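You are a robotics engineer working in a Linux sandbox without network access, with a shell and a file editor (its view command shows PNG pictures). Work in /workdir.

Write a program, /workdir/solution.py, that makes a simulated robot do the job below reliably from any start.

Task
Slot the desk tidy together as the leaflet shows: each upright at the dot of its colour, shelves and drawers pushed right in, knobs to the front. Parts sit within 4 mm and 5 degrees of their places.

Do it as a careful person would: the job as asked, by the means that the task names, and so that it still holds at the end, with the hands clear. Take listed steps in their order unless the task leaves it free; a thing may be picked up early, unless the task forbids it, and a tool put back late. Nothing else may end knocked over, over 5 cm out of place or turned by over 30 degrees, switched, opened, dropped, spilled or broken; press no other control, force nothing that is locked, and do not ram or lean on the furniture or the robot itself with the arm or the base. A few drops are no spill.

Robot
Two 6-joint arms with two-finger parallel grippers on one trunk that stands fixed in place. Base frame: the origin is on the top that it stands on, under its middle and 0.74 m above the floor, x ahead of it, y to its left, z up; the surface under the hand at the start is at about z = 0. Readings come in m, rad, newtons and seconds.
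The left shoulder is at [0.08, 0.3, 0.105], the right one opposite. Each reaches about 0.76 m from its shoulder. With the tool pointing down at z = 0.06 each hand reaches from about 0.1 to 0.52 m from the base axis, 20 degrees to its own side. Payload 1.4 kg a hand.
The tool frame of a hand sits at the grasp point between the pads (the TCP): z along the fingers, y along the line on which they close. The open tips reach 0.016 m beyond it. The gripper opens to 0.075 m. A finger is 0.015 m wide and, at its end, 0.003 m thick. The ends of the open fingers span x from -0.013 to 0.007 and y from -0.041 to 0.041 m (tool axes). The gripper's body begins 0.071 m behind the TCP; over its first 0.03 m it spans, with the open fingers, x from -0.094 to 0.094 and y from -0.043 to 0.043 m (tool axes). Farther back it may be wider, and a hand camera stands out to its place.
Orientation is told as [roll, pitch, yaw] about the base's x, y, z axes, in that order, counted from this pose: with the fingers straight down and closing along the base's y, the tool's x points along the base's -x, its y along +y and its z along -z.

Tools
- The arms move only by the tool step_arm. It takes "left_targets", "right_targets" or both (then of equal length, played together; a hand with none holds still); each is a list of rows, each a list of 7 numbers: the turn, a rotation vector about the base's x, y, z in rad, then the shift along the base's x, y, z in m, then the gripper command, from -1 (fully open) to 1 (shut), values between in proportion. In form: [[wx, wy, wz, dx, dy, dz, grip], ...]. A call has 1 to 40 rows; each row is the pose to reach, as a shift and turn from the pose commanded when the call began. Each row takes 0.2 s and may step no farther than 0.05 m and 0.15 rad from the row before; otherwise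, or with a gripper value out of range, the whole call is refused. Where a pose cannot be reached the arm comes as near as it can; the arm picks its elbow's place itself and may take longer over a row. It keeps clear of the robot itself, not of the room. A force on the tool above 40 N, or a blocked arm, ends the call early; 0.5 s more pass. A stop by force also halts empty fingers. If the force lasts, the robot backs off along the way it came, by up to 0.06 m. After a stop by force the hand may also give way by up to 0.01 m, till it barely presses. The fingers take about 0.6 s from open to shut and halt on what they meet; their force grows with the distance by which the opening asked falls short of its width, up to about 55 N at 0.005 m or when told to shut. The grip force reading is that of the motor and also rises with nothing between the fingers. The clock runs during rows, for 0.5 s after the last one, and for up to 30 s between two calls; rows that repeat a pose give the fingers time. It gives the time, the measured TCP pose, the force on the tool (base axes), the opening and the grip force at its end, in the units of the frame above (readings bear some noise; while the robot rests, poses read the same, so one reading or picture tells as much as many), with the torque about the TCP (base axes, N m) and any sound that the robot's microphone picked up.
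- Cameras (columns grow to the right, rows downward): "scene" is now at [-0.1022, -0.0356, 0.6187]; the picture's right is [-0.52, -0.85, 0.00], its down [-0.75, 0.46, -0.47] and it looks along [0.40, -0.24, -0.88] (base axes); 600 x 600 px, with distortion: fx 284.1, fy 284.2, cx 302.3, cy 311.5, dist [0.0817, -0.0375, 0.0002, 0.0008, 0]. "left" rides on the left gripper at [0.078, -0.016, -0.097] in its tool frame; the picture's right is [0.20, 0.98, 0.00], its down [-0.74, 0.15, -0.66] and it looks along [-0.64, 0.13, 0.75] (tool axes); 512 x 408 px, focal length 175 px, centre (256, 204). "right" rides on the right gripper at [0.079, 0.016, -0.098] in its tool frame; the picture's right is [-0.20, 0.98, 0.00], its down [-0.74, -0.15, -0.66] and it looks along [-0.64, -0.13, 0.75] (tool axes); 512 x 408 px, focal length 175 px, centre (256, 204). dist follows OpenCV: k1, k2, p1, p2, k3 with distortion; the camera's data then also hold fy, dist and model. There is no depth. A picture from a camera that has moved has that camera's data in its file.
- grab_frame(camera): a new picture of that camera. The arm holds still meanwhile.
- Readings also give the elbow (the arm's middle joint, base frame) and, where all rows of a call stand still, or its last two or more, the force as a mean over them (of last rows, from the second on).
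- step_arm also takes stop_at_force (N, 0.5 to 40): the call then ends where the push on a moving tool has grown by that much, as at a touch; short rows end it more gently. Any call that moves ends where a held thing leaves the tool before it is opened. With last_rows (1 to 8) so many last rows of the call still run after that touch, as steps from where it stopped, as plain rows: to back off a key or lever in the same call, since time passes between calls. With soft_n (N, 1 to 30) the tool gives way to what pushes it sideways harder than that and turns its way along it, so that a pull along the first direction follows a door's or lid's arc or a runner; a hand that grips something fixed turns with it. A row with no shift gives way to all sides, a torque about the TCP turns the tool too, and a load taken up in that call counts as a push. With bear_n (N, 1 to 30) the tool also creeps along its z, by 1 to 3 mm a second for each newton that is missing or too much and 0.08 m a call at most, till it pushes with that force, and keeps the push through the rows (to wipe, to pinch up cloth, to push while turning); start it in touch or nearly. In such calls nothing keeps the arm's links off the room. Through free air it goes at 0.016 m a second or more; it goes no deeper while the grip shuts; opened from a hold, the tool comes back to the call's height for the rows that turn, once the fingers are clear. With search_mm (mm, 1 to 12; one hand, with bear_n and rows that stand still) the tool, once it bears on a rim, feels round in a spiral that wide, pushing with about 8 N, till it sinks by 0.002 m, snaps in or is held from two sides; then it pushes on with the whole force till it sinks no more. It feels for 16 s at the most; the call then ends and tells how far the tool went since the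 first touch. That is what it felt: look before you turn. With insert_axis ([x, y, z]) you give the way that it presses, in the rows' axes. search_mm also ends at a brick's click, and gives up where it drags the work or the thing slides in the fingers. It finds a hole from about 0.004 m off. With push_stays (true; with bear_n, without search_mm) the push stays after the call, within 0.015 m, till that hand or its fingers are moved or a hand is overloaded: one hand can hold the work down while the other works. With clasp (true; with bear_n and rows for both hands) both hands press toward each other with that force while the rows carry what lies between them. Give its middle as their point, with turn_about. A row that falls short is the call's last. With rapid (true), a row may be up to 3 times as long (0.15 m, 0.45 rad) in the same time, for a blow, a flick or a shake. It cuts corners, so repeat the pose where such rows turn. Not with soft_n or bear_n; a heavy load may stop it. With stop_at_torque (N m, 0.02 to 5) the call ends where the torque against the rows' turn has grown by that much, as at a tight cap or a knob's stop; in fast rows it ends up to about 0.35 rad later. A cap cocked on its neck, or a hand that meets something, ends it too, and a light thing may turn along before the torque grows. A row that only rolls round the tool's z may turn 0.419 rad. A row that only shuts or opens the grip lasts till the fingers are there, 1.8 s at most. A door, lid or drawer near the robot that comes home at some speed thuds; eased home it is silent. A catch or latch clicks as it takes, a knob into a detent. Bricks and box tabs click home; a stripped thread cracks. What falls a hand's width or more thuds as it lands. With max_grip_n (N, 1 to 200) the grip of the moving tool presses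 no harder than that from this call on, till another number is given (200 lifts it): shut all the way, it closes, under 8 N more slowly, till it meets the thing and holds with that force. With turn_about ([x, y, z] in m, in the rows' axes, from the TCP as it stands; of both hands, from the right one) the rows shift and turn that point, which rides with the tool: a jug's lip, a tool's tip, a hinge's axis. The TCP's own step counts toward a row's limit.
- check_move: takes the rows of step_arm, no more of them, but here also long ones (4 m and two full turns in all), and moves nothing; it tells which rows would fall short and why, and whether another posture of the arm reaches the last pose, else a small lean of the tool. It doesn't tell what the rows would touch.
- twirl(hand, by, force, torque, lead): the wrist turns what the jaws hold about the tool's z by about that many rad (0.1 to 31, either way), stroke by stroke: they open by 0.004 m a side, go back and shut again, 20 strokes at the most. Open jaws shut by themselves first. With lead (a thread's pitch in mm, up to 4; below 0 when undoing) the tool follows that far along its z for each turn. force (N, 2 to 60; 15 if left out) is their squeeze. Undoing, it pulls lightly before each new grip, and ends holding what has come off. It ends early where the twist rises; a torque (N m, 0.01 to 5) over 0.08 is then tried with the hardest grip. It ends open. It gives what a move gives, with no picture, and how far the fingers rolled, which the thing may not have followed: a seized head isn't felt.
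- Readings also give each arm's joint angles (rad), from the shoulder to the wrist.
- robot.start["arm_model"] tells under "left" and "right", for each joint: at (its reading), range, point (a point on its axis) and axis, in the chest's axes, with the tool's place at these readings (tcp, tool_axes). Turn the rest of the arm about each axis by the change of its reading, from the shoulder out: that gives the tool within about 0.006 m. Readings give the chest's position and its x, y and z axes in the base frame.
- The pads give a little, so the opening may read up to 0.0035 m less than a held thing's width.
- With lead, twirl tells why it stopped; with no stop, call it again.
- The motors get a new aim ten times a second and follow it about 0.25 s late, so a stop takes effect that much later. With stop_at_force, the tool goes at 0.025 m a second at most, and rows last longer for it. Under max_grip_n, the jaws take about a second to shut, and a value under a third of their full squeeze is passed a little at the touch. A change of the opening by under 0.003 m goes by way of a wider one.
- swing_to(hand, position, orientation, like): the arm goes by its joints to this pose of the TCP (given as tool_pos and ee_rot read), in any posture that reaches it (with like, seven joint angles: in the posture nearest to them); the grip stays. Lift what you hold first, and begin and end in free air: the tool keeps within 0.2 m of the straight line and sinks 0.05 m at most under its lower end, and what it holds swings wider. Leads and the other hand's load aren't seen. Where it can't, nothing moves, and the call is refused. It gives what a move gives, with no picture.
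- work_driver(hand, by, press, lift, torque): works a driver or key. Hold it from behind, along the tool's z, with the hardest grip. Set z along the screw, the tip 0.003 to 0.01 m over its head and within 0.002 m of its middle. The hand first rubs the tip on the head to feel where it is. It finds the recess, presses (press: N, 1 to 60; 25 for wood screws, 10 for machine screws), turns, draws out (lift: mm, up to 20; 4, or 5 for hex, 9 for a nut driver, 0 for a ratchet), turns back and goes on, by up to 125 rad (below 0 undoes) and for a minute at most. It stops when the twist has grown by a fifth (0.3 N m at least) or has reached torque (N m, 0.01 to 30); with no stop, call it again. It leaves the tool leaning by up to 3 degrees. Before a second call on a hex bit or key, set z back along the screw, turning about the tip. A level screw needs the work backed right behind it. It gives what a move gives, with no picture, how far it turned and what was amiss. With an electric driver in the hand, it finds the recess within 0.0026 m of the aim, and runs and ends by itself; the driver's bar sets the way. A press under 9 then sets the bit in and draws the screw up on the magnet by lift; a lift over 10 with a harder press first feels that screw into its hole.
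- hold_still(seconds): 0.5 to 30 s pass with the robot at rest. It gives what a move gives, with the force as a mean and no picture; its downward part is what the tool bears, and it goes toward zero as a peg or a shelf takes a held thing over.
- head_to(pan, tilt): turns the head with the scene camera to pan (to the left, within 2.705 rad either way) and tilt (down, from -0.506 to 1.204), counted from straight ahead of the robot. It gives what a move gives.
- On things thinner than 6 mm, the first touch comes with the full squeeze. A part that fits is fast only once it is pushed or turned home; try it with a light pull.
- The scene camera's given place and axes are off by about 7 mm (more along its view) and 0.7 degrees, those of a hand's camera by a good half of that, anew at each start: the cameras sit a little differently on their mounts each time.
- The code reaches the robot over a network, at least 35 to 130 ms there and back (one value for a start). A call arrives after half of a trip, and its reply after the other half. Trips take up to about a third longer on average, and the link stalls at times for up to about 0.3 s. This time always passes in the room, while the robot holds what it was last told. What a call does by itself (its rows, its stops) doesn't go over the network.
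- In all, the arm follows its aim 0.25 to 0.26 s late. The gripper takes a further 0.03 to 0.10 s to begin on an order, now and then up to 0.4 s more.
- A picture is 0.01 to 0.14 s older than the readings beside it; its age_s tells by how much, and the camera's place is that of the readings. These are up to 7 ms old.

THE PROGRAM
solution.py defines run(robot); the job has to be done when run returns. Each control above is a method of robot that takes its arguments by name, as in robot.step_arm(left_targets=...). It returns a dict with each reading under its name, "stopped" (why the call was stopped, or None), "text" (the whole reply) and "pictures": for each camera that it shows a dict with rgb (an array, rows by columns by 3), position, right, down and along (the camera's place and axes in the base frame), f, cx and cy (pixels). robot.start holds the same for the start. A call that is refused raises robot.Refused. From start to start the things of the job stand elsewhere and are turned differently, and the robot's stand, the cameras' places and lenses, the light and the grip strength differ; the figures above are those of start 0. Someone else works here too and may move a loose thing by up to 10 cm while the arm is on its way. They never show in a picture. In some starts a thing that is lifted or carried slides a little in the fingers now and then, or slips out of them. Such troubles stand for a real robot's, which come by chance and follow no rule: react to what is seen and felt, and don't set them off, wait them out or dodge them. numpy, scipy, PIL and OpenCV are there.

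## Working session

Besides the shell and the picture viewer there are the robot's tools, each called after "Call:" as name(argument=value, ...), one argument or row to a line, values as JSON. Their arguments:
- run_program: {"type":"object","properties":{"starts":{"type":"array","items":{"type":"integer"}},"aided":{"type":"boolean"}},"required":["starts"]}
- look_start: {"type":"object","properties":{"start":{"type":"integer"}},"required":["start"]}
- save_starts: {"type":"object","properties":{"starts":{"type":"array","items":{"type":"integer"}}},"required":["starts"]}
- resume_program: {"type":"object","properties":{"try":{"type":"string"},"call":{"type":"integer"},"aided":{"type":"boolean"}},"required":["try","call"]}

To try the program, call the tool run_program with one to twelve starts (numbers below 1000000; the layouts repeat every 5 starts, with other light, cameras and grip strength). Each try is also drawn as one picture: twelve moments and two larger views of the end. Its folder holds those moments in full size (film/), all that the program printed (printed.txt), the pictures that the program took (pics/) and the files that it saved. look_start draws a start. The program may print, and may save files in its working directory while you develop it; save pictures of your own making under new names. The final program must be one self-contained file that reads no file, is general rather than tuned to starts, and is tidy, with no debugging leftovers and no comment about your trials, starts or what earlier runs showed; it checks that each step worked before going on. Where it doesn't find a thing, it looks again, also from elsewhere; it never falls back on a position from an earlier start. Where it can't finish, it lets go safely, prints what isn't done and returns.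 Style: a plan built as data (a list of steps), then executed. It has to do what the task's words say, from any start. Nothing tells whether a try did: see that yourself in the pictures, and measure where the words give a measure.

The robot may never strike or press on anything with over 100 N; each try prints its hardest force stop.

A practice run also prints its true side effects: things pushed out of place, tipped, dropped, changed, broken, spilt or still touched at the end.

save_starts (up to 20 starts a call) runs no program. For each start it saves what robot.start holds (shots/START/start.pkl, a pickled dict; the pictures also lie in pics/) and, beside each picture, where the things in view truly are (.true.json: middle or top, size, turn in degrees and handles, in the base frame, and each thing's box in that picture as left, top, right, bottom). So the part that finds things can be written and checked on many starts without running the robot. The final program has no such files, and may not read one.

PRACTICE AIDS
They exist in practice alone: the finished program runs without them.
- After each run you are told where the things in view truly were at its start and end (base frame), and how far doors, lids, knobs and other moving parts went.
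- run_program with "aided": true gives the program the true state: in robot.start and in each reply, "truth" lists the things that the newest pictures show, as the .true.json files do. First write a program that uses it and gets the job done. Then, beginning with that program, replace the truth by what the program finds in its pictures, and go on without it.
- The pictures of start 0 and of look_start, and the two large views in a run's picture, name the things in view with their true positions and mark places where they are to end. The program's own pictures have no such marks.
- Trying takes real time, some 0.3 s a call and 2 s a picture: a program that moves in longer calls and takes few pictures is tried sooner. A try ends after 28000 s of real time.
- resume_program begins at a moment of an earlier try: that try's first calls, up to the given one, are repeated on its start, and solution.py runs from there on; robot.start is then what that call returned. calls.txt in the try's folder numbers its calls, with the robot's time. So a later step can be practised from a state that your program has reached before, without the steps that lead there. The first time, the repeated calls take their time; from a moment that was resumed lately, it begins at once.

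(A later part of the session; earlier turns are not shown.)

```bash
cd /workdir; cat src/j_kinds.py
```

```text
# ---------------------------------------------------------------- how each kind of part is held and fitted

@dataclass(frozen=True, eq=False)
class Kind:
    """Lengths are in mm and angles in degrees; poses and points are in the part's own frame.

    end is the middle of the end that goes in first, with x across the part's thickness, y along the end and
    z the way in. half is that end's half size, and depth the way from the slot's mouth to home.
    """

    grips: list
    opening: float
    thickness: float
    lift: float
    end: np.ndarray = None
    half: tuple = (0, 0)
    depth: float = 0
    least_hold: float = 0
    run_up: float = 6
    stand_off: float = 0
    corners: tuple = ((1, 1), (-1, -1), (1, -1), (-1, 1))
    tilt: tuple = (6, 0)
    inset: tuple = (3, 0)
    backing: float = 0
    weigh: float = 0
    touch: tuple = (1.5, 1.5)
    force: float = 1.5
    wiggle: float = 0.7
    push_at: tuple = None
    spare_grips: tuple = ()
    table_rise: float = 0

    @property
    def slides_level(self):
        return abs(self.end[2, 2]) < 0.5


def end_frame(point, across, way):
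    return at(*point) @ frame(np.c_[across, cross(way, across), way])


def plate_grips(*rows):
    """Grips from above on a plate that faces y, looking along it either way: (offset, height, lean)."""
    return [grip_pose((side * x, 0, z), 90 - 90 * side, lean) for x, z, lean in rows for side in (1, -1)]


def tip_grips(y, z, leans):
    """Grips across x, looking along y, told by where the fingertips come."""
    return [grip_pose((0, y, z), 90, lean) @ at(z=-16) for lean in leans]


BASE = Kind([grip_pose((0, -3, 24), facing, lean) for lean in (0, 15, 30, -15) for facing in (90, -90)], 69, 64, 25)
BOARD = Kind(plate_grips(*[(-10, 92, lean) for lean in (12, 0, 25)], *[(-10, 108, lean) for lean in (38, -12, 50)],
                         (-50, 92, 12), (-50, 108, 38)), 24, 6, 26,
             end_frame((0, 0, 6), Y, -Z), (3, 80), 14, 14, tilt=(7, 3), inset=(3, 4), push_at=(0, 0, 124))
UPRIGHT = Kind([grip_pose((0, y, z), facing, lean) for y, z, facing, lean in (
    (-8, 122, 90, 12), (-8, 124, 90, 0), (-12, 118, 90, 25), (-15, 115, 90, 37), (-20, 110, 90, 50), (-25, 105, 90, 62),
    (8, 126, -90, 0), (8, 126, -90, 15), (8, 126, -90, 30))], 24, 9, 26,
    end_frame((0, -3, 6), X, -Z), (4.5, 33), 14, 14, stand_off=25, corners=((1, 1), (-1, 1)), tilt=(7, 7), inset=(3, 0), backing=6, wiggle=1.2, push_at=(0, 9, 148))
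RAIL = Kind(plate_grips((0, 48, 15), (0, 48, 0), (-10, 42, 15), (0, 48, 30), (0, 48, 45), (0, 50, 55), (-60, 32, 30), (-60, 32, 45)), 24, 6, 26,
            end_frame((0, 0, 14), Y, -Z), (3, 100), 14, 12, run_up=20, tilt=(8, 0), wiggle=0.5, push_at=(0, 0, 66))
PANEL = Kind(plate_grips((0, 56, 28), (-10, 58, 15), (-15, 45, 15), (-15, 45, 30), (-22, 68, 0), (0, 56, 45), (-20, 34, 15)), 22, 6, 26,
             end_frame((0, 0, 0), Y, -Z), (3, 35), 103, 25, run_up=8, corners=((1, 1),), tilt=(1.5, 0), inset=(2, 0), touch=(-1, 0), push_at=(0, 0, 62))
SHELF = Kind(tip_grips(-39, -5, (25, 15, 35, 5, 45)), 72, 57, 22, end_frame((0, 45, 3), -Z, Y), (3, 28.5), 90, 22,
             corners=((1, 1), (-1, 1)), tilt=(7, 0), touch=(3, 1), force=1, wiggle=1.2, push_at=(0, -45, 3), spare_grips=tip_grips(38, -5, (0, -15, 15, -30)), table_rise=7)
DRAWER = Kind(tip_grips(-32, 8, (25, 35, 15, 45, 5)), 68, 49, 22, end_frame((0, 44, 17.5), X, Y), (24.5, 17.5), 89, 34,
              corners=((1, 1), (-1, 1)), tilt=(5, 5), inset=(2, 5), weigh=1.5, touch=(3, 0.3), force=1, push_at=(0, -56, 18),
              spare_grips=tip_grips(0, 8, (0, 20, -20, 40)))


@dataclass(frozen=True, eq=False)
class Step:
    """One line of the plan: an action, and for a part: which ones would do, their kind and the home in the base."""

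    title: str
    action: object
    parts: tuple = ()
    kind: Kind = None
    home: np.ndarray = None

    @cached_property
    def mouth(self):
        """Where the part's leading end enters, in the base's frame."""
        return self.home @ self.kind.end @ at(z=-self.kind.depth)

    def seat(self, depth, corner=(0, 0)):
        """The part's pose in the base at some depth, tilted so that a corner leads."""
        tilt = np.multiply(self.kind.tilt, corner) * DEG
        return self.mouth @ at(z=depth) @ spin(tilt[1], -tilt[0]) @ inverse(self.kind.end)

    def depth_of(self, seat):
        """How far in the middle of the leading end is, for a pose of the part in the base."""
        return (inverse(self.mouth) @ seat @ self.kind.end)[2, 3] / MM
```

```bash
cd /workdir; cat src/l_handle.py src/n_run.py
```

```text
# ---------------------------------------------------------------- taking up and putting down

SEATED = ((1, 1, 0.3), (0.7, 0.7, 0.7)), ((4, 4, 1), (2, 2, 3))


def over(hold, clearance):
    """The tool's pose straight over its grip, with the fingertips some mm above the part."""
    rise = hold.part.shape.bounds[1, 2] - hold.grip[2, 3] + (16 + clearance) * MM
    return hold.arm.link.eased(shift(z=rise) @ hold.part.pose @ hold.grip)


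def check_grip(hold):
    if not hold.is_firm:
        debug("grip", hold.arm.opening)
        raise Trouble(f"the {hold.part.name} is not between the fingers")


def refit_held(bench, hold, view):
    """Learns from a picture whether a part has slid down or swung round in the fingers; tells if it was found."""
    arm, part, fits = hold.arm, hold.part, []
    near_finger = [0, 1, 2] if arm.hand == "left" else [3, 4, 5]
    view.blind = view.covered(apply(arm.pose, gripper_lumps(arm.opening)[near_finger + [6, 7]]), 1)
    others = [thing.body for thing in bench.known() if thing is not part]
    taken, closing = arm.pose @ hold.first_seat, arm.pose[:3, 1]
    pads = frame(np.c_[cross(closing, taken[:3, 2]), closing, taken[:3, 2]], apply(arm.pose, 8 * MM * Z))
    for start, shifts, turns, reach in ((part.pose, (0.6, 0.4, 0.6), (0.5, 0.4, 0.5), 4),
                                        (taken @ at(z=-3), (2, 0.4, 5), (0.5, 3, 0.5), 24),
                                        (taken @ at(z=-5), (3, 0.5, 9), (0.7, 10, 0.7), 44)):
        fit = Fit(view, [(part.shape, start)], freedom(pads, shifts, turns), others, reach, HeldOutline)
        fits.append((fit.quality - 0.02 * len(fits) ** 2, fit.motion @ start))
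        debug("  held", part.name, round(fit.quality, 2), fit.count, tw(inverse(pads) @ fits[-1][1] @ inverse(taken) @ pads))
        keep("held", view, [(part.shape, start)], others, fit)
        if len(fits) > 1 and max(quality for quality, _ in fits) > 0.62:
            break
    quality, pose = max(fits, key=lambda entry: entry[0])
    if quality > 0.35:
        part.seat = inverse(arm.pose) @ pose
    return quality > 0.35


def close_in(bench, hold):
    """Brings the open hand over a part; tells False if that is no longer where the hold was chosen for."""
    arm, part, root, expected = hold.arm, hold.part, hold.part.root, hold.part.pose
    arm.set_fingers(hold.kind.opening * MM)
    bench.reach(arm, over(hold, 35))
    if not bench.sight(arm, root):
        bench.inspect(root)
        return False
    if apart(expected, part.pose) > 0.025:
        return False
    arm.glide(over(hold, 8))
    view = bench.sight(arm, root)
    if not view or apart(expected, part.pose) > 0.03:
        return False
    if part is not root and not bench.refit(view, part, *SEATED):
        raise Trouble(f"the {part.name} is not in the {root.name}")
    arm.settle(over(hold, 6), tolerance=1.3 * MM)
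    return True


def pick(bench, hold):
    """Takes a part up; tells False, with nothing touched, if it has been moved meanwhile."""
    arm, part, root = hold.arm, hold.part, hold.part.root
    if not close_in(bench, hold):
        return False
    arm.glide(part.pose @ hold.grip, 0.005)
    arm.set_fingers(0)
    astray = pose_twist(inverse(arm.pose) @ part.pose @ hold.grip)
    debug("gripped", part.name, tw(twist_pose(astray)), arm.opening)
    hold.origin, hold.first_seat = (part.carrier, part.seat), twist_pose(astray * (1, 0, 1, 0, 1, 0)) @ inverse(hold.grip)
    part.put(arm, hold.first_seat)
    bench.hold = hold
    check_grip(hold)
    lifted = at(z=hold.kind.lift) @ arm.pose
    arm.glide(between(arm.pose, lifted, 0.6), 0.004)
    arm.settle(arm.link.eased(lifted, 0), tolerance=4 * MM)
    bench.doubt.widen(root, (1, 1, 0.3))
    check_grip(hold)
    if not refit_held(bench, hold, arm.look()):
        raise Trouble(f"the {part.name} does not show in the hand")
    return True


def release(bench, carrier, seat):
    """Opens the fingers round the held part, which now sits in a carrier or on the table, and lifts them clear."""
    hold, bench.hold = bench.hold, None
    arm, part = hold.arm, hold.part
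    arm.relax()
    if carrier is None:
        bench.stand(part, seat, 4)
    else:
        part.put(carrier, seat)
    arm.set_fingers(min(hold.kind.thickness + 10, hold.kind.opening) * MM)
    top = apply(part.pose, part.shape.hull.corners)[:, 2].max()
    arm.glide(arm.link.eased(shift(z=max(top + 26 * MM - arm.pose[2, 3], 0)) @ arm.pose), 0.006)


def set_down(bench, carrier, seat):
    """Puts the held part down in a carrier or on the table, feeling round a little if it stays up."""
    hold = bench.hold
    arm, part = hold.arm, hold.part

    def tool(x=0, y=0, z=0):
        return at(x, y, z) @ (seat if carrier is None else carrier.pose @ seat) @ inverse(part.seat)

    bench.reach(arm, tool(z=hold.kind.lift))
    check_grip(hold)
    view = arm.look()
    if carrier is not None:
        bench.find(arm, view, carrier)
    refit_held(bench, hold, view)
    for x, y in ((0, 0), (1, 1), (-1, -1), (1, -1), (-1, 1)):
        arm.settle(arm.link.eased(tool(x, y, hold.kind.lift - 5)), tolerance=2 * MM)
        arm.glide(tool(x, y, -4), 0.003)
        if (arm.pose - tool())[2, 3] < 9 * MM:
            break
    release(bench, carrier, seat)
    bench.sight(arm, part.root)


def place_base(bench, step):
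    """Carries the base to where the hands have room for all steps."""
    for _ in range(4):
        hold, pose = best_base_pose(bench)
        if pick(bench, hold):
            set_down(bench, None, pose)
            if rehearse(bench, bench.base.pose, SCANT / 2):
                return
    raise Trouble("the base cannot be brought within reach")


def fetch(bench, step):
    """Takes up a part for a step, by way of another place if no hand can take it straight to the tidy."""
    for _ in range(8):
        hold, stopover = best_move(bench, step, ENOUGH) or best_move(bench, step, SCANT) or (None, None)
        if hold is None:
            raise Trouble(f"no hand can bring the {step.parts[0]} to its place")
        if pick(bench, hold):
            if stopover is None:
                return
            set_down(bench, *stopover)
    raise Trouble(f"the {step.parts[0]} cannot be taken up")


# ---------------------------------------------------------------- the plan

def fitting(title, parts, kind, home):
    return Step(title, fit_part, parts, kind, home)


FITTINGS = [
    fitting("stand the back board in the base", ("back board",), BOARD, at(y=BOARD_Y)),
    *[fitting(f"stand the {colour} upright at its dot", (colour + " upright",), UPRIGHT, at(x)) for colour, x in SLOT_X.items()],
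    fitting("slot the panda rail over the uprights", ("panda rail",), RAIL, at(0, RAIL_Y, 120)),
    fitting("slide the lemon panel down the middle", ("lemon panel",), PANEL, at(0, PANEL_Y, 20)),
    fitting("push in the left shelf", SHELVES, SHELF, at(-66.5, -3, SHELF_LEVELS[0] + 0.3)),
    fitting("push in the lower right shelf", SHELVES, SHELF, at(66.5, -3, SHELF_LEVELS[0] + 0.3)),
    fitting("push in the upper right shelf", SHELVES, SHELF, at(66.5, -3, SHELF_LEVELS[1] + 0.3)),
    fitting("push in the pink drawer", ("pink drawer",), DRAWER, at(-66.5, -3, 20)),
    fitting("push in the mint drawer", ("mint drawer",), DRAWER, at(66.5, -3, 20)),
    fitting("push in the purple drawer", ("purple drawer",), DRAWER, at(66.5, -3, SHELF_LEVELS[0] + 6.1)),
]

PLAN = [
    Step("find the parts", survey),
    Step("set the base down within reach", place_base),
    *FITTINGS,
    Step("check the shelves and drawers", check_slides),
]


# ---------------------------------------------------------------- carrying it out

def seek(bench, part):
    """Finds a part that has left the fingers: where it came from, or else standing on the table."""
    if part.carrier is not None:
        with suppress(Trouble):
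            return bench.inspect(part.root, lambda view: bench.refit(view, part, *SEATED))
        bench.stand(part, part.pose, 60)
    bench.stand_back()
    bench.glance(anywhere=True)
    return bench.inspect(part)


def recover(bench, step):
    """After trouble: gets hands and things into a state from which a step can begin anew."""
    hold = bench.hold
    if hold is not None and not hold.is_firm:
        release(bench, *hold.origin)
        seek(bench, hold.part)
    if bench.hold is not None and hold.part is bench.base:
        set_down(bench, *hold.origin)
    bench.stand_back()
    if step is FITTINGS[0] and bench.hold is None and not bench.fitted:
        place_base(bench, step)


def attempt(bench, step):
    for tries_left in (2, 1, 0):
        try:
            return step.action(bench, step)
        except Trouble as trouble:
            if not tries_left:
                raise
            print(f"Trying again to {step.title}: {trouble}.")
            debug("TROUBLE", trouble)
            recover(bench, step)


def let_go(bench):
    """Puts back what a hand still holds, and takes both hands clear."""
    with suppress(Trouble):
        if bench.hold is not None:
            (set_down if bench.hold.is_firm else release)(bench, *bench.hold.origin)
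    for arm in bench.arms:
        with suppress(Trouble):
            bench.park(arm)


def run(robot):
    bench = Bench(robot)
    for number, step in enumerate(PLAN):
        try:
            debug("STEP", number, step.title, checkpoint(bench, number))
            attempt(bench, step)
        except Trouble as trouble:
            let_go(bench)
            print(f"Stopped: {trouble}. Not done:", "; ".join(step.title for step in PLAN[number:]))
            return
    print("The desk tidy is together.")
```

```bash
cd /workdir; cat src/m_tuck.py
```

```text
# ---------------------------------------------------------------- fitting a part

class Tuck:
    """Works the held part into its slot, tilted so that one corner goes in first and finds the walls.

    The state tells where that corner is from its place at the mouth (u across, v along, w inward; mm), how the
    part is turned about it (degrees), and how it pushes (N). u and v count toward the walls at that corner.
    """

    def __init__(self, bench, step, corner, offset):
        self.bench, self.hold, self.step, self.kind = bench, bench.hold, step, step.kind
        self.signs = np.array([*corner, 1])
        self.turn_signs = np.array([corner[1], -corner[0], -corner[0] * corner[1]]) * DEG
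        self.corner = at(*np.multiply(self.kind.half, corner))
        self.state = dict(u=-self.kind.inset[0], v=offset - self.kind.inset[1], w=-self.kind.run_up,
                          skew=self.kind.tilt[1], tilt=self.kind.tilt[0], yaw=0, push_u=0, push_v=0, push_w=0)

    @property
    def mouth(self):
        return self.bench.base.pose @ self.step.mouth @ self.corner

    @property
    def measured(self):
        twist = pose_twist(inverse(self.mouth) @ self.hold.part.pose @ self.kind.end @ self.corner)
        return np.r_[twist[:3] * self.signs / MM, twist[3:] / self.turn_signs]

    @property
    def depth(self):
        return self.step.depth_of(inverse(self.bench.base.pose) @ self.hold.part.pose)

    def is_astray(self, slack=0):
        """Whether the leading corner is so far aside that it cannot be in the slot."""
        u, v, w = self.measured[:3]
        return abs(u) > 4.5 + slack or (abs(v) > 6.5 + slack and w > 9)

    def tool(self, values):
        pose = twist_pose(np.r_[values[:3] * self.signs * MM, values[3:6] * self.turn_signs])
        return self.mouth @ pose @ inverse(self.hold.part.seat @ self.kind.end @ self.corner)

    def values(self, **changes):
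        return np.array(list({**self.state, **changes}.values()), float)

    def look(self, play):
        """Finds the base and the held part in a new picture; tells whether the base showed."""
        view = self.bench.sight(self.hold.arm, self.bench.base, play)
        check_grip(self.hold)
        if view:
            refit_held(self.bench, self.hold, view)
        return bool(view)

    def approach(self):
        """Brings the part near its slot, following the base if that has been moved."""
        for _ in range(3):
            expected = self.bench.base.pose
            near = self.values(v=self.state["v"] + self.kind.stand_off, w=self.state["w"] - 12)
            self.bench.reach(self.hold.arm, self.tool(near))
            if not self.look(1):
                break
            if apart(expected, self.bench.base.pose) < 0.03:
                return
        raise Trouble("the base is not under the hand")

    def hover(self):
        arm, lead = self.hold.arm, self.hold.part.seat @ self.kind.end @ self.corner
        for back in (4, 0):
            pose = arm.link.eased(self.tool(self.values(w=self.state["w"] - back)), -0.03)
            arm.settle(pose, lead[:3, 3], (1 + back / 2) * MM)
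            if not self.look(1):
                raise Trouble("the base does not show under the hand")
        arm.settle(self.tool(self.values()), lead[:3, 3])
        peek(self, "hover", 1)

    def anchor(self, axes):
        """Takes the corner's place along some axes to be where it is."""
        self.state.update({axis: value for axis, value in zip("uvw", self.measured) if axis in axes})

    def go(self, rows, at_corner=True, wiggle=(0, 0, 0, 0, 0, 0), **changes):
        """Goes to a changed state in some rows, pushing at the corner or at the middle of the end."""
        path = np.linspace(self.values(), self.values(**changes), rows + 1)
        path[:, :6] += np.sin(np.outer(np.linspace(0, 2 * np.pi, rows + 1), (1, 2, 1, 1, 2, 1))) * wiggle
        self.state.update(changes)
        point = self.hold.part.seat @ self.kind.end @ (self.corner if at_corner else np.eye(4))
        self.hold.arm.press([self.tool(values) for values in path], point[:3, 3],
                            (path[:, 6:] * self.signs) @ self.mouth[:3, :3].T)

    def catch(self):
        """Slides the leading corner over the mouth until it meets the slot's side; tells whether it sank in."""
        kind = self.kind
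        if kind.backing:
            self.go(4, v=self.state["v"] - kind.backing)
        self.go(2 + int(kind.run_up / 2), w=kind.touch[0])
        peek(self, "touch")
        self.go(2, push_w=kind.touch[1])
        self.go(8, u=0.5, push_u=1.5, v=0 if kind.weigh else self.state["v"], push_v=kind.weigh)
        peek(self, "slide")
        if self.is_astray(2):
            return False
        self.anchor("uvw" if kind.weigh else "uw")
        self.go(6, tilt=1.5, w=self.state["w"] + 4, push_u=0.5, push_v=kind.weigh / 2, push_w=kind.force)
        peek(self, "untilt")
        for _ in range(2):
            if self.measured[2] < 6:
                self.anchor("w")
                self.go(8, wiggle=(0, not kind.tilt[1], 0, 0, 0.5, kind.wiggle), w=self.state["w"] + 4)
                peek(self, "sink")
        return self.measured[2] > 2.5

    def sweep(self):
        """Takes the far corner off the rim and lets the leading one slide to the slot's end."""
        self.anchor("uvw")
        self.go(3, w=max(self.state["w"] - 2.5, 3), skew=self.kind.tilt[1], push_u=0.3, push_w=0)
        peek(self, "lift")
        self.go(8, wiggle=(0, 0, 0, 0, 0, self.kind.wiggle / 2), v=max(self.state["v"], 0) + 1, push_v=1.0)
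        peek(self, "sweep")

    def work_in(self):
        """Pushes the part on as deep as it is to be held, rocking it where it sticks."""
        kind, goal, stalls = self.kind, self.hold.depth, 0
        while stalls < 3:
            before = self.depth
            self.anchor("uvw")
            w = min(self.state["w"] + max(3.5, 0.3 * self.state["w"]), goal + 2)
            skew = kind.tilt[1] * np.interp(w, (4.5, 8, 14), (1, 0.55, 0))
            rock = np.array((0, 0.5 * (skew == 0), 0, 0.3, 0.4, kind.wiggle)) * (0.7 + 0.5 * stalls)
            self.go(8, False, rock, w=w, skew=skew, tilt=0, push_u=0, push_v=0.8 * (skew > 0),
                    push_w=kind.force * (1 + 0.5 * stalls))
            peek(self, "work in")
            if self.depth > goal - 1 or self.is_astray(1.5):
                return
            stalls = stalls + 1 if self.depth < before + 1 else 0

    def enter(self):
        """Tells whether the part went in, and shows in its slot deep enough to be let go."""
        if not self.catch():
            return False
        for _ in range(2):
            if self.kind.tilt[1] and not self.kind.weigh and self.depth < 10:
                self.sweep()
            self.work_in()
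            self.look(3)
            peek(self, "check", 0)
            if self.is_astray() or self.measured[2] < 2.5:
                break
            if self.depth > self.kind.least_hold - 3.5:
                return True
        return False

    def back_out(self):
        arm, way = self.hold.arm, max(self.measured[2], 0) + self.kind.run_up + 4
        arm.relax()
        arm.glide(arm.link.eased(shift(*self.mouth[:3, 2] * -way * MM) @ arm.pose, -0.03), 0.003)
        self.bench.doubt.widen(self.bench.base, (2, 2, 0.7))


def tuck_in(bench, step):
    """Brings the held part to its slot and in, trying other corners as needed, and lets it go."""
    kind, hold = step.kind, bench.hold
    corners = [corner for corner in kind.corners if
               hand_room(hold.arm, bench.base.pose @ step.seat(-kind.run_up - 4, corner) @ inverse(hold.part.seat)) > -0.02]
    tucks = [Tuck(bench, step, *choice) for choice in zip(cycle(corners or kind.corners), (0, 0, -1, 1, 1, -1, 0, 0))]
    tucks[0].approach()
    for tuck in tucks:
        debug("== tuck", hold.part.name, tucks.index(tuck), tuck.signs)
        try:
            tuck.hover()
            if tuck.enter():
                break
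        except Trouble:
            debug("tuck trouble", sys.exc_info()[1])
            check_grip(hold)
        tuck.back_out()
    else:
        raise Trouble(f"the {hold.part.name} does not go in")
    bench.fitted[step] = hold.part
    release(bench, bench.base, step.seat(min(tuck.depth, kind.depth)))


def depth_in_picture(bench, view, step):
    """The share that is found of those edges of a fitted part that tell its depth, and the depth that suits best."""
    kind, part, base, found = step.kind, bench.fitted[step], bench.base.pose, [(0.0, 0.0)]
    others = [thing.body for thing in bench.known() if thing is not part]
    onward = shift(*(inverse(view.pose) @ base @ step.mouth)[:3, 2] * MM)
    for start in np.arange(kind.depth, kind.least_hold - 14, -5):
        pose = base @ step.seat(start)
        fit = Fit(view, [(part.shape, pose)], freedom(pose @ kind.end, (0.5, 0.5, 2), (0.8, 0.8, 0.4)), others, 4, ShadedOutline)
        if fit.count:
            telling = fit.outline.weight * np.minimum(np.abs(fit.outline.travel(onward)) / 0.35, 1)
            depth = step.depth_of(inverse(base) @ fit.motion @ pose)
            expected = abs(depth - step.depth_of(part.seat)) < 4
            found.append((fit.match @ telling / (telling.sum() + 2) + 0.04 * expected, depth))
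    keep("depth", view, [(part.shape, base @ step.home)], others)
    debug("seen", part.name, "believed", round(step.depth_of(part.seat) - kind.depth, 1), [(round(q, 2), round(d - kind.depth, 1)) for q, d in sorted(found)[:-5:-1]])
    return max(found)


def measure_depth(bench, step, first_view):
    """Looks from the front how deep a fitted part sits, from several places if need be."""
    kind, part = step.kind, bench.fitted[step]
    front = bench.viewpoints(apply(part.pose, np.multiply(kind.push_at, MM)), 0, heading(bench.base.pose) + np.pi / 2,
                             15 if kind.slides_level else 40)
    for arm, pose in islice(cycle(islice(front, 3)), first_view, first_view + 3):
        bench.reach(arm, pose)
        view = bench.sight(arm, bench.base)
        quality, depth = depth_in_picture(bench, view, step) if view else (0, 0)
        if quality > 0.33:
            part.seat = step.seat(min(depth, kind.depth))
            return depth
    raise Trouble(f"the {part.name} does not show in the tidy")


def push_on(bench, step, goal, force):
    """Pushes a fitted part toward a depth with shaking fingertips, never far ahead of it; gives the depth they reach."""
    kind, part, base = step.kind, bench.fitted[step], bench.base
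    start = step.depth_of(part.seat)
    arm, tool = next(fingertip_pushes(bench, step, part, start, SCANT), (None, None))
    if arm is None:
        raise Trouble(f"the fingers cannot get at the {part.name}")
    tips = inverse(kind.end) @ tool @ at(z=16)

    def reached():
        return (apply(inverse(base.pose @ step.mouth) @ arm.pose, 16 * MM * Z) - tips[:3, 3])[2] / MM

    arm.set_fingers(0)
    bench.reach(arm, base.pose @ step.seat(start - 12) @ tool)
    bench.sight(arm, base)
    arm.settle(base.pose @ step.seat(start - 5) @ tool, tolerance=1.3 * MM)
    mouth, phase, stalls = base.pose @ step.mouth, np.linspace(0, 2 * np.pi, 9), 0
    while stalls < 2 and (depth := reached()) < goal + 0.5:
        shake = (0.6 + stalls) * np.c_[np.sin(2 * phase), np.sin(phase)]
        poses = [mouth @ at(*place) @ tips @ at(z=-16) for place in np.c_[shake, np.linspace(depth, min(depth + 9, goal), 9)]]
        arm.press(poses, 16 * MM * Z, [mouth[:3, 2] * force] * 9)
        stalls = stalls + 1 if reached() < depth + 2 else 0
        peek_push(bench, arm, step, reached())
    part.seat = step.seat(np.clip(reached(), start, kind.depth))
    bench.doubt.widen(base, (2, 2, 0.7))
    bench.sight(arm, base, 3)
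    depth = reached()
    debug("pushed", part.name, round(start - kind.depth, 1), round(depth - kind.depth, 1), arm.force)
    arm.relax()
    arm.glide(arm.link.eased(base.pose @ step.seat(depth - 20) @ tool), 0.005)
    return depth


def push_home(bench, step):
    """Makes sure that a fitted part is right in, pushing harder as needed.

    Each time that the fingertips get all the way, a picture that shows the part a little short counts for less.
    """
    kind, slack = step.kind, 2.2
    for turn_number, (beyond, force) in enumerate(((-0.5, 0.3), (1, 0.6), (2, 1), (3, 1.5), (4, 2))):
        if measure_depth(bench, step, turn_number) > kind.depth - slack:
            return
        if push_on(bench, step, kind.depth + beyond, force * kind.force) > kind.depth - 1.5:
            slack += 5
    raise Trouble(f"the {bench.fitted[step].name} does not go right in")


def fit_part(bench, step):
    bench.glance()
    if step not in bench.fitted:
        if bench.hold is None:
            fetch(bench, step)
        tuck_in(bench, step)
    push_home(bench, step)
    bench.stand_back()


def check_slides(bench, step):
    """Sees that no shelf or drawer has crept out again, and takes the hands clear."""
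    for done in FITTINGS:
        if done.kind.slides_level:
            push_home(bench, done)
    bench.stand_back()
```

```bash
cd /workdir; cat src/g_arm.py src/h_bench.py
```

```text
# ---------------------------------------------------------------- moving an arm

FRICTION = np.array([6, 14, 14, 12.5, 11.5, 11.5]) * 1e-3
STIFFNESS = np.array([80, 80, 80, 10, 10, 10.0])
WIDEST = 0.075


class Trouble(Exception):
    """A step cannot go on as it was meant to."""


class Arm:
    """One arm, steered by its true joint angles: the readings plus offsets that the pictures teach.

    aim is the command, less the arm's sag. way tells in which direction each joint last moved, and band
    by how much its command has to lead it against its friction.
    """

    def __init__(self, robot, hand):
        self.robot, self.hand, self.link = robot, hand, Linkage(hand)
        self.offsets = np.zeros(6)
        self.take(robot.start)
        self.aim, self.way, self.band = self.reading, np.zeros(6), FRICTION.copy()
        self.width = self.opening
        self.given_mount = inverse(self.pose) @ View(robot.start["pictures"][hand]).read
        self.mount, self.calibrated = self.given_mount, False

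    def take(self, reply):
        rotation = Rotation.from_euler("xyz", reply[self.hand + "_ee_rot"]).as_matrix() @ TOOL_DOWN
        self.reading = self.link.joints(frame(rotation, reply[self.hand + "_tool_pos"]))
        self.opening = reply[self.hand + "_opening"]
        self.force = np.array(reply[self.hand + "_contact_force"])
        self.reply = reply

    @property
    def joints(self):
        return self.reading + self.offsets

    @property
    def pose(self):
        return self.link.pose(self.joints)

    @property
    def camera(self):
        return self.pose @ self.mount

    @property
    def twists(self):
        return self.link.twists(self.joints) * DEG

    def correct(self, amounts):
        self.offsets = self.offsets + amounts * DEG

    def send(self, commands):
        """Plays rows of joint angles; tells whether they all ran."""
        commands = list(np.clip(np.array(commands) - self.offsets, JOINT_RANGE[0] + 0.005, JOINT_RANGE[1] - 0.005))
        while commands:
            rows = [self.aim]
            while commands and len(rows) <= 40:
                step = pose_twist(inverse(self.link.pose(rows[-1])) @ self.link.pose(commands[0]))
                size = max(norm(step[:3]) / 0.042, norm(step[3:]) / 0.13)
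                rows.append(commands.pop(0) if size <= 1 else rows[-1] + (commands[0] - rows[-1]) / np.ceil(size))
            start, *poses = self.link.pose(np.array(rows))
            grip = np.clip(1 - 2 * self.width / WIDEST, -1, 1)
            targets = [[*turn_vector(pose @ inverse(start)), *(pose - start)[:3, 3], grip] for pose in poses]
            try:
                self.take(self.robot.step_arm(**{self.hand + "_targets": np.array(targets).tolist()}))
            except self.robot.Refused as refusal:
                raise Trouble(f"the {self.hand} arm refuses a move") from refusal
            self.aim = rows[-1]
            trace(self)
            if self.reply["stopped"] or "out of reach" in self.reply["text"]:
                self.aim, self.way = self.reading, np.zeros(6)
            if self.reply["stopped"]:
                return False
        return True

    def follow(self, path):
        """Goes along rows of joint angles, leading each joint by what its friction swallows."""
        commands, before = [], self.joints
        for joints in path:
            onward = (joints - before) * self.way > 0
            moving = onward | (np.abs(joints - before) > 1.2e-3)
            self.way = np.where(moving, np.sign(joints - before), self.way)
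            before = np.where(moving, joints, before)
            commands.append(joints + self.way * self.band)
        return self.send(commands + commands[-1:])

    def move(self, path):
        """Follows a path through free air, and learns from where the joints come to rest."""
        way, start = self.way, self.joints
        if not self.follow(path):
            raise Trouble(f"the {self.hand} arm was stopped on its way")
        if np.abs(self.joints - start).max() < 0.06:
            surplus = (self.aim - self.reading) * self.way - self.band
            self.band = np.clip(self.band + 0.12 * surplus * (way * self.way < 0), 0.6 * FRICTION, 1.5 * FRICTION)
        self.aim = np.where(self.way != 0, self.reading + self.way * self.band, self.aim)

    def solve(self, poses):
        joints = self.link.joints(np.array(poses))
        if leeway(joints).min() < -0.08:
            raise Trouble(f"the {self.hand} arm cannot reach there")
        return joints

    def straight(self, pose, step=0.008):
        """Joint angles along the straight line to a pose."""
        start = self.pose
        twist = pose_twist(inverse(start) @ pose)
        count = 1 + int(max(norm(twist[:3]), 0.2 * norm(twist[3:])) / step)
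        return self.solve([between(start, pose, (k + 1) / count) for k in range(count)])

    def glide(self, pose, step=0.008):
        self.move(self.straight(pose, step))

    def settle(self, pose, point=(0, 0, 0), tolerance=0.9 * MM):
        """In free air: goes straight to a pose and trims the joints until a point of the tool is there."""
        for _ in range(4):
            self.glide(pose)
            miss = max(norm(apply(self.pose, point) - apply(pose, point)),
                       0.12 * norm(turn_vector(inverse(pose) @ self.pose)))
            debug("  settle", (self.link.joints(pose) - self.joints) * 1000, self.way, round(miss / MM, 2))
            if miss < tolerance:
                break

    def press(self, poses, point, forces):
        """In touch: goes on from the first of some poses, the soft joints wound up to push at a point of the tool."""
        path, commands = self.solve(poses), []
        for pose, before, joints, force in zip(poses[1:], path, path[1:], forces[1:]):
            twists = self.link.twists(joints)
            giving = np.linalg.solve(twists, np.r_[force * 0.3 * MM, 0, 0, 0])
            lead = np.clip((joints - before + giving) / 6e-4, -1, 1) * self.band
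            commands.append(joints + lead + np.r_[force, cross(apply(pose, point), force)] @ twists / STIFFNESS)
        self.way = np.zeros(6)
        if not self.send(commands + commands[-1:]):
            raise Trouble(f"the {self.hand} arm was stopped")

    def relax(self):
        self.way = np.zeros(6)
        self.send([self.joints] * 2)

    def set_fingers(self, width):
        if width != self.width:
            self.width = width
            self.send([self.aim + self.offsets] * 3)

    def find_fingers(self, view):
        """Learns from a picture of the open fingers where the camera truly sits."""
        view.pose = self.given_mount
        fingers = [(Wires(finger_lines(self.hand, self.opening)), np.eye(4))]
        fit = Fit(view, fingers, freedom(view.pose, (3, 3, 5), 0.3), reach=30)
        debug("fingers", self.hand, round(fit.quality, 2), tw(inverse(view.pose) @ inverse(fit.motion) @ view.pose))
        if fit.quality > 0.6:
            self.mount, self.calibrated = inverse(fit.motion) @ self.given_mount, True

    def look(self):
        view = View(self.robot.grab_frame(camera=self.hand)["pictures"][self.hand])
        self.reading = self.link.joints(view.read @ inverse(self.given_mount))
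        if not self.calibrated and self.opening > 0.06:
            self.find_fingers(view)
        view.pose = self.camera
        view.blind = view.covered(apply(self.pose, gripper_lumps(self.opening)), 1)
        return view

    def hulls(self):
        pose, places = self.link.unfold(self.joints)
        links = [rod(first, last, LINK_RADIUS) for first, last in zip(places, places[1:])]
        hand = Hull(np.r_[gripper_lumps(self.opening).reshape(-1, 3), self.mount[None, :3, 3] + (0.02, 0, 0)])
        return [(hull, np.eye(4)) for hull in [self.link.column] + links] + [(hand, pose)]


class Head:
    """The scene camera, with what the pictures teach about how it sits."""

    def __init__(self, robot, arms):
        self.robot, self.arms = robot, arms
        self.read, self.fix = np.eye(4), np.eye(4)

    @property
    def camera(self):
        return self.read @ self.fix

    @property
    def twists(self):
        return freedom(self.camera, 1, 1)

    def correct(self, amounts):
        self.fix = self.fix @ twist_pose(amounts * np.repeat((MM, DEG), 3))

    def look(self):
        view = View(self.robot.grab_frame(camera="scene")["pictures"]["scene"])
        self.read = view.read
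        view.pose = self.camera
        view.blind = view.covered([apply(pose, hull.corners) for arm in self.arms for hull, pose in arm.hulls()], 4)
        return view


# ---------------------------------------------------------------- what is known of the table

PARKED = np.array([-0.4, -1.0, 1.9, 0.67, 1.57, 0.0])
SHELVES = ("shelf 1", "shelf 2", "shelf 3")
STANDING = ("base", "long holder", "short holder", "shelf rest", "pink drawer", "mint drawer", "purple drawer")
SURE, LIKELY = 0.72, 0.44


def grip_pose(point, facing, lean):
    """A tool pose at a point (mm): camera facing that way round z, fingers leaning the same way (degrees)."""
    return at(*point) @ spin(z=facing * DEG) @ spin(y=-lean * DEG) @ frame(TOOL_DOWN)


def hand_room(arm, poses):
    """For many tool poses: the joints' leeway, or less where the hand comes near the trunk or the arm's column."""
    joints = arm.link.joints(poses)
    places = arm.link.unfold(np.nan_to_num(joints))[1]
    points = np.stack([places[..., 2, :], places[..., 3, :], (poses @ arm.mount)[..., :3, 3], poses[..., :3, 3]], axis=-2)
    trunk = np.hypot(points[..., 0] + 0.22 * np.maximum(points[..., 2] - 0.04, 0), points[..., 1]) - 0.04
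    gaps = np.minimum(trunk, arm.link.column.distance(points)) - (LINK_RADIUS, LINK_RADIUS, CAMERA_RADIUS, 0.03)
    return np.minimum(leeway(joints), 4 * gaps.min(-1))


def unpacked_kit():
    """All things by name, the parts sitting in their holders."""
    shapes = {"base": base_shape(), "back board": board_shape(), "panda rail": rail_shape(),
              "lemon panel": panel_shape(), "shelf rest": rest_shape(),
              "long holder": Shape([block(-125, 125, -55, 55, 0, 20, "pine")]),
              "short holder": Shape([block(-80, 80, -50, 50, 0, 20, "pine")])}
    for colour, grooves in zip(SLOT_X, ((0, 1), (1, "panel"), ("panel", 2), (2, 0))):
        shapes[colour + " upright"] = upright_shape(colour, *grooves)
    shapes.update({name: shelf_shape() for name in SHELVES})
    shapes.update({paint + " drawer": drawer_shape(paint) for paint in ("pink", "mint", "purple")})
    things = {name: Thing(name, shape) for name, shape in shapes.items()}
    for name, seat in (("lemon panel", at(0, -36, 5)), ("panda rail", at(0, 0, 5)), ("back board", at(0, 36, 0))):
        things[name].put(things["long holder"], seat)
    for colour, x in zip(SLOT_X, (-57, -19, 19, 57)):
        things[colour + " upright"].put(things["short holder"], at(x))
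    for name, x in zip(SHELVES, (-88, 0, 88)):
        things[name].put(things["shelf rest"], at(x, 0, 14))
    return things


class Doubt:
    """The joint uncertainty (mm, degrees) of the arms' offsets, the scene camera's seat and the things' places."""

    def __init__(self, spreads):
        ends = np.cumsum([len(values) for values in spreads.values()])
        self.span = {owner: np.arange(end - len(spreads[owner]), end) for owner, end in zip(spreads, ends)}
        self.matrix = np.diag(np.concatenate(list(spreads.values())) ** 2.0)

    def widen(self, owner, spreads):
        self.matrix[self.span[owner], self.span[owner]] += np.square(spreads)

    def rows(self, eye, thing):
        """How each error would move a thing in the picture of a camera, as twists."""
        rows = np.zeros((6, len(self.matrix)))
        rows[:, self.span[eye]], rows[:, self.span[thing]] = -eye.twists, thing.twists
        return rows

    def learn(self, eye, thing, twist, noise):
        """Shares out a seen misplacement among its likely causes; a surprising one means that the thing moved."""
        rows = self.rows(eye, thing)
        for spread in (0, 3, 10, 60):
            self.widen(thing, (spread, spread, spread / 2))
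            expected = rows @ self.matrix @ rows.T + noise
            if twist @ np.linalg.solve(expected, twist) < 20:
                break
        else:
            rows[:, self.span[eye]] = 0
            expected = rows @ self.matrix @ rows.T + noise
        debug("  learn", thing.name, spread, round(twist @ np.linalg.solve(expected, twist), 1))
        gain = np.linalg.solve(expected, rows @ self.matrix).T
        self.matrix = self.matrix - gain @ expected @ gain.T
        for owner, span in self.span.items():
            owner.correct(gain[span] @ twist)


class Bench:
    """The arms, the things, and the looking and travelling that every step needs.

    hold is the hold on the part that is being carried, if any; fitted tells which part each step has put in.
    """

    def __init__(self, robot):
        self.robot = robot
        self.arms = [Arm(robot, hand) for hand in HANDS]
        self.things = unpacked_kit()
        self.base, self.hold, self.fitted = self.things["base"], None, {}
        self.head = Head(robot, self.arms)
        self.doubt = Doubt({self.head: (6, 6, 9, 0.7, 0.7, 0.7),
                            **{arm: (0.7, 0.7, 0.7, 1.8, 1.8, 1.8) for arm in self.arms},
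                            **{thing: (0, 0, 0) for thing in self.things.values()}})

    def known(self):
        return [thing for thing in self.things.values() if thing.root.seat is not None]

    def standing(self):
        return [thing for thing in self.known() if thing.carrier is None]

    def carried(self, carrier):
        return [thing for thing in self.things.values() if thing.carrier is carrier]

    def loose(self, names):
        """Those of some parts that are not in the tidy yet."""
        return [self.things[name] for name in names if self.things[name].carrier is not self.base]

    def group(self, root, pose):
        """The bodies of a thing and of what sits in it, if it stood at a pose."""
        return [(root.shape, pose)] + [(thing.shape, pose @ thing.seat) for thing in self.carried(root)]

    def strangers(self, root):
        return [thing.body for thing in self.known() if thing.root is not root]

    def other(self, arm):
        return self.arms[1 - self.arms.index(arm)]

    def obstacles(self, but=()):
        return FIXTURES + [thing.obstacle for thing in self.known() if thing not in but]

    # ------------------------------------------------------------ travelling

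    def travel(self, arm, joints):
        load = self.carried(arm)
        sweep = Sweep(arm, self.obstacles(load) + self.other(arm).hulls(), max(arm.opening, arm.width),
                      [(thing.shape, thing.seat) for thing in load])
        for margin, rounds in ((0.025, 24), (0.016, 50), (0.009, 120)):
            corners = Route(sweep, arm.joints, joints, margin).corners(rounds)
            if corners is not None:
                break
        else:
            raise Trouble(f"there is no free way for the {arm.hand} arm")
        debug("travel", arm.hand, margin, len(corners), round(norm(np.diff(corners, axis=0) * JOINT_LEVER).sum(), 2), joints)
        path = []
        for first, last in zip(corners, corners[1:]):
            count = 4 + int(norm((last - first) * JOINT_LEVER) / 0.026)
            path += list(first + np.sin(np.linspace(0, np.pi / 2, count + 1)[1:, None]) ** 2 * (last - first))
        arm.move(path)

    def park(self, arm):
        if np.abs(arm.joints - PARKED).max() > 0.15:
            self.travel(arm, PARKED)

    def stand_back(self):
        for arm in self.arms:
            self.park(arm)

    def reach(self, arm, pose):
        """Takes a hand to a pose, or one leaned a little from it, with the other arm out of the way."""
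        self.park(self.other(arm))
        self.travel(arm, arm.solve(arm.link.eased(pose)))

    # ------------------------------------------------------------ looking

    def stand(self, thing, pose, spread):
        """Takes a thing to stand at a pose, give or take some millimetres."""
        thing.put(None, pose)
        self.doubt.widen(thing, (spread, spread, spread / 2))

    def locate(self, view, root, area):
        """The likeliest pose of a thing in an area of the table, and the share of its outline that is found there."""
        others, found = self.strangers(root), [(0.0, 0.0, np.eye(4))]
        hidden = view.blind | view.covered([apply(pose, shape.hull.corners) for shape, pose in others], 0)
        for colour, place in likely_places(view, self.group(root, np.eye(4)), hidden, area, 4):
            pixels_per_mm = MM * view.focal[0] / norm(view.pose[:3, 3] - apply(place, root.shape.middle))
            fit = Fit(view, self.group(root, place), freedom(place, (5, 5, 3), (0.7, 0.7, 5)), others,
                      round(4 + 10 * pixels_per_mm))
            if colour > 0.12 and fit.count > 30:
                found.append((fit.quality + colour, fit.quality, fit.motion @ place))
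            debug("   candidate", round(colour, 2), round(fit.quality, 2), fit.count, tw(place), tw(fit.motion @ place))
        _, quality, pose = max(found, key=lambda entry: entry[0])
        debug("locate", root.name, round(quality, 2), tw(pose))
        return pose, quality

    def find(self, eye, view, root, anywhere=False, play=1):
        """Finds a standing thing in a camera's picture and learns from that; gives the share of its outline seen.

        play is how much the camera may be bent away from its pose, counted from that of a hand in free air.
        """
        give = np.c_[freedom(view.pose, 0.7, 0.1), eye.twists * 0.2 * (eye is not self.head)] * play

        def aligned():
            rows, loose = self.doubt.rows(eye, root), freedom(root.place, (3, 3, 0), (0, 0, 1.2))
            spread = rows @ self.doubt.matrix @ rows.T + give @ give.T + loose @ loose.T
            fit = Fit(view, self.group(root, root.place), np.linalg.cholesky(spread), self.strangers(root),
                      6 if eye is self.head else 16)
            debug("find", getattr(eye, "hand", "head"), root.name, round(fit.quality, 2), fit.count, tw(inverse(root.place) @ fit.motion @ root.place))
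            keep("find", view, self.group(root, root.place), self.strangers(root), fit)
            return fit

        fit = None if root.place is None else aligned()
        if fit is None or fit.quality < 0.6:
            area = TABLE if fit is None or anywhere else root.place[:2, 3] + [[-0.13], [0.13]]
            pose, quality = self.locate(view, root, area)
            if quality > max(LIKELY, fit.quality + 0.08 if fit else 0):
                debug("PLACED", root.name, tw(pose), tw(root.place) if fit else "")
                self.stand(root, pose, 60)
                self.doubt.learn(eye, root, unscrew(pose @ inverse(root.place)), give @ give.T * 25)
                fit = aligned()
        if fit is None or fit.quality < LIKELY:
            return 0.0
        seen = inverse(view.pose) @ fit.motion @ root.place
        self.doubt.widen(root, (0.3, 0.3, 0.1))
        self.doubt.widen(eye, 0.01 if eye is self.head else 0.08)
        self.doubt.learn(eye, root, unscrew(fit.motion), (fit.doubt + give @ give.T) * (SURE / fit.quality) ** 4)
        view.pose = eye.camera
        root.seat = root.place if eye is self.head else view.pose @ seen
        debug("  offsets", getattr(eye, "offsets", 0) / DEG if eye is not self.head else tw(eye.fix), "place", tw(root.place)[[0, 1, 5]], "seen", tw(inverse(root.place) @ root.seat))
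        return fit.quality

    def glance(self, anywhere=False):
        """Looks over the whole table for things that are no longer where they were."""
        view = self.head.look()
        for root in self.standing():
            self.find(self.head, view, root, anywhere)

    def sight(self, arm, root, play=1):
        """Finds a standing thing in a new picture of a hand's camera, and gives that picture or None."""
        view = arm.look()
        return view if self.find(arm, view, root, play=play) else None

    def refit(self, view, part, *spreads):
        """Corrects a part's seat by a picture, trying wider (mm, degrees) spreads as needed; tells if it was found."""
        others, fits = [thing.body for thing in self.known() if thing is not part], []
        pixels_per_mm = MM * view.focal[0] / norm(view.pose[:3, 3] - apply(part.pose, part.shape.middle))
        for shifts, turns in spreads:
            reach = round(3 + 2 * pixels_per_mm * (np.max(shifts) + np.max(turns)))
            fits.append(Fit(view, [part.body], freedom(part.pose, shifts, turns), others, reach))
            debug("  refit", part.name, round(fits[-1].quality, 2), fits[-1].count, tw(inverse(part.pose) @ fits[-1].motion @ part.pose))
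            keep("refit", view, [part.body], others, fits[-1])
            if fits[-1].quality > SURE:
                break
        fit = fits[int(np.argmax([fit.quality - 0.04 * rank for rank, fit in enumerate(fits)]))]
        if fit.quality > 0.35:
            part.seat = part.seat @ inverse(part.pose) @ fit.motion @ part.pose
        return fit.quality > 0.35

    def viewpoints(self, point, size=0.0, facing=None, best_lean=15):
        """Hands and free poses, the best first, from which a thing of some size at a point can be seen."""
        options = []
        for arm, swing, lean, far in product(self.arms, range(-40, 41, 20), range(-15, 61, 15), (0.07, 0.11, 0.17)):
            outward = (point - arm.link.foot)[:2]
            ahead = np.arctan2(outward[1], outward[0]) if facing is None else facing
            pose = grip_pose(point / MM, ahead / DEG + swing, lean) @ shift(-0.2 * size, 0, -far)
            room = hand_room(arm, pose)
            if room > 0.05 and not self.carried(arm):
                cost = 0.003 * abs(lean - best_lean) + 0.002 * abs(swing) + 0.6 * abs(far - 0.1) + 0.3 * norm(outward)
                options.append((cost - min(room, 0.15), arm, pose))
        given = []
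        for _, arm, pose in sorted(options, key=lambda option: option[0]):
            if all(apart(pose, earlier) > 0.08 for earlier in given) and \
                    Sweep(arm, self.obstacles(), arm.width).gaps(arm.solve([pose]))[0] > 0.025:
                given.append(pose)
                yield arm, pose

    def inspect(self, root, accept=lambda view: True):
        """Looks at a standing thing from close by, from several sides if need be."""
        height = max(apply(pose, shape.hull.corners)[:, 2].max() for shape, pose in self.group(root, np.eye(4)))
        for _ in range(2):
            for arm, pose in islice(self.viewpoints(apply(root.pose, 0.7 * height * Z), height), 3):
                self.reach(arm, pose)
                view = self.sight(arm, root)
                if view and accept(view):
                    return
            self.stand_back()
            self.glance(anywhere=True)
        raise Trouble(f"the {root.name} cannot be made out")
```

```bash
cd /workdir; cat dev/stubs.sh dev/holds.sh dev/k3.py dev/tl.sh; ls dev; cat dev/s4.py
```

```text
#!/bin/bash
cd /workdir/dev
echo "${STARTS:-0 6 2 3 4}" | tr ' ' '\n' | OMP_NUM_THREADS=1 OPENBLAS_NUM_THREADS=1 xargs -P2 -I{} sh -c "python3 stub.py {} $* > /tmp/s{}.txt 2>&1"
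for n in ${STARTS:-0 6 2 3 4}; do echo "--- $n: poses tried $(grep -c 'base pose' /tmp/s$n.txt)"; grep "base pose" /tmp/s$n.txt | tail -1 | cut -c1-170; grep -E "Stopped|cpu|Error|File|together|route failed" /tmp/s$n.txt | cut -c1-150 | tail -5; done
#!/bin/bash
for n in ${STARTS:-0 6 2 3 4}; do echo "== $n"; grep -E "hold |stopover|push [lr]|STEP|rehears|TROUBLE|trouble" /tmp/s$n.txt | awk '/STEP 2/{o=1} o' | grep -v STEP | sed 's/\[ */[/g; s/ *\]/]/g; s/  */ /g' | cut -c1-130 | awk '{$1="";print}' | sed 's/hold .* \([a-z]* [a-z0-9]*\) \(left\|right\) \([0-9]*\) /\1 \2 g\3 /; s/\(push [a-z]* [0-9.]*\).*/\1/' | tr '\n' ';' | cut -c1-1700; echo; done
exec(open('/workdir/dev/lib.py').read())
DEBUG=open('/dev/null','w')
b=bench(int(sys.argv[1])); base=b.base; now=base.pose
poses=table_poses(grid(np.arange(0.22,0.42,0.015),np.arange(-0.6,0.6,0.015),np.arange(-180,0,7.5)*DEG))
gaps=gaps_round(b,poses,WORKING_AREA.dots(0.02),[base]); poses=poses[gaps>.01]
t=time.time(); sc=step_scores(b,poses); print(len(poses),time.time()-t)
putting=np.array([[room_at(arm,g,standing_poses(poses,BASE)) for g in BASE.grips] for arm in b.arms])
car=merit(takings(b,base,BASE,BASE.grips),putting).max((0,1))
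tot=sc.min(0)+.3*sc.mean(0); done=[]
for i in np.argsort(-tot)[:3000]:
    if all(apart(poses[i],poses[j])>.05 for j in done) and len(done)<14:
        done.append(i); print(tw(poses[i])[[0,1,5]],round(tot[i],2),'carry',round(car[i],2),sc[:,i].round(2),rehearse(b,poses[i],AMPLE),flush=True)
#!/bin/bash
grep -E "STEP|== tuck|  > |NOTE|hold |gripped|seen [a-z]|pushed" /workdir/runs/$1/debug.txt | awk '/STEP 2/{o=1} o' | sed 's/\[ */[/g; s/ *\]/]/g; s/  */ /g' | cut -c1-170
build.sh
c1.py
d007.pkl
dry.py
e1.py
e2.py
e3.py
e4.py
ed.py
holds.sh
k1.py
k2.py
k3.py
kin0.py
l.sh
lib.py
log.pkl
m1.py
m10.py
m11.py
m12.py
m13.py
m14.py
m15.py
m16.py
m17.py
m18.py
m19.py
m2.py
m20.py
m21.py
m22.py
m3.py
m4.py
m5.py
m6.py
m7.py
m8.py
m9.py
many.sh
mont.py
mounts.pkl
o.sh
one.py
p1.py
phys.py
prelude.py
pv.py
s1.py
s2.py
s3.py
s4.py
src_old
stub.py
stubs.sh
t1.py
t2.py
t3.py
t4.py
t5.py
t6.py
t7.py
t8.py
t9.py
tl.sh
tr.py
trace.pkl
v1.py
v2.py
v3.py
x1.py
x2.py
x3.py
x4.py
xbase.py
zoom.py
exec(open('/workdir/dev/lib.py').read())
import re
def scan(view,base,part,step,others,depths):
    kind=step.kind; out=[]; eye=inverse(view.pose)
    nudge=shift(*(eye@base@step.mouth)[:3,2]*MM)
    for depth in depths:
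        pose=base@step.seat(depth)
        fit=Fit(view,[(part,pose)],freedom(pose@kind.end,(0.5,0.5,2),(0.8,0.8,0.4)),others,4)
        if fit.count<12: out.append((0,depth,0)); continue
        w=fit.outline.weight*np.minimum(np.abs(fit.outline.travel(nudge))/0.35,1)
        out.append((fit.match@w/(w.sum()+2),(inverse(base@step.mouth)@fit.motion@pose@kind.end)[2,3]/MM,w.sum()))
    return out
S=shapes(); rng=np.random.default_rng(0); res={}
for run in sys.argv[1:]:
    log=load(run); txt=open(glob.glob(f'/workdir/runs/{run}*/debug.txt')[0]).read()
    ends={int(n)-1:float(t) for t,n in re.findall(r'([\d.]+) STEP (\d+)',txt)}
    last={}
    for e in log:
        if e['tag']!='find' or e['bodies'][0][0]!='base' or e['dist'].any() or e['quality']<.5: continue
        v=None
        for name,P in e['bodies'][1:]:
            B0=e['bodies'][0][1]; k=min((k for k,s in enumerate(PLAN) if name in s.parts),key=lambda k:norm((inverse(B0@PLAN[k].home)@P)[[0,2],3])); st=PLAN[k]
            if k not in ends or e['t']<ends[k]-12 or e['t']>ends[k]+(120 if k<7 else 900): continue
            base=e['motion']@B0; spot=apply(base@st.home,np.array(st.kind.push_at)*MM); d=e['pose'][:3,3]-spot; dl=base[:3,:3].T@d/norm(d)
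            ang=np.degrees(np.arccos(abs(dl@st.mouth[:3,2])))
            if ang<30 or norm(d)>.33 or dl[1]>-.1 or (name in last and norm(last[name]-e['pose'][:3,3])<.03): continue
            last[name]=e['pose'][:3,3]
            if v is None: v,B,O=entry(e); B=[(s,e['motion']@p) for s,p in B]
            t=time.time(); out=scan(v,base,S[name],st,[b for b in B if b[0] is not S[name]]+O,np.arange(st.kind.depth,max(st.kind.depth-31,-1),-5))
            if out[0][2]<8: continue
            best=max(out); wrong=max([o for o in out if o[1]<st.kind.depth-3]+[(0,0,0)])
            print(run,round(e['t']),name,f'ang {ang:.0f} dist {norm(d):.2f} w {out[0][2]:.0f} home q {out[0][0]:.2f} {out[0][1]-st.kind.depth:.1f} | wrong {wrong[0]:.2f} {wrong[1]-st.kind.depth:.1f}','BAD'*int(best[1]<st.kind.depth-2.5),f'{time.time()-t:.1f}s',flush=True)
```

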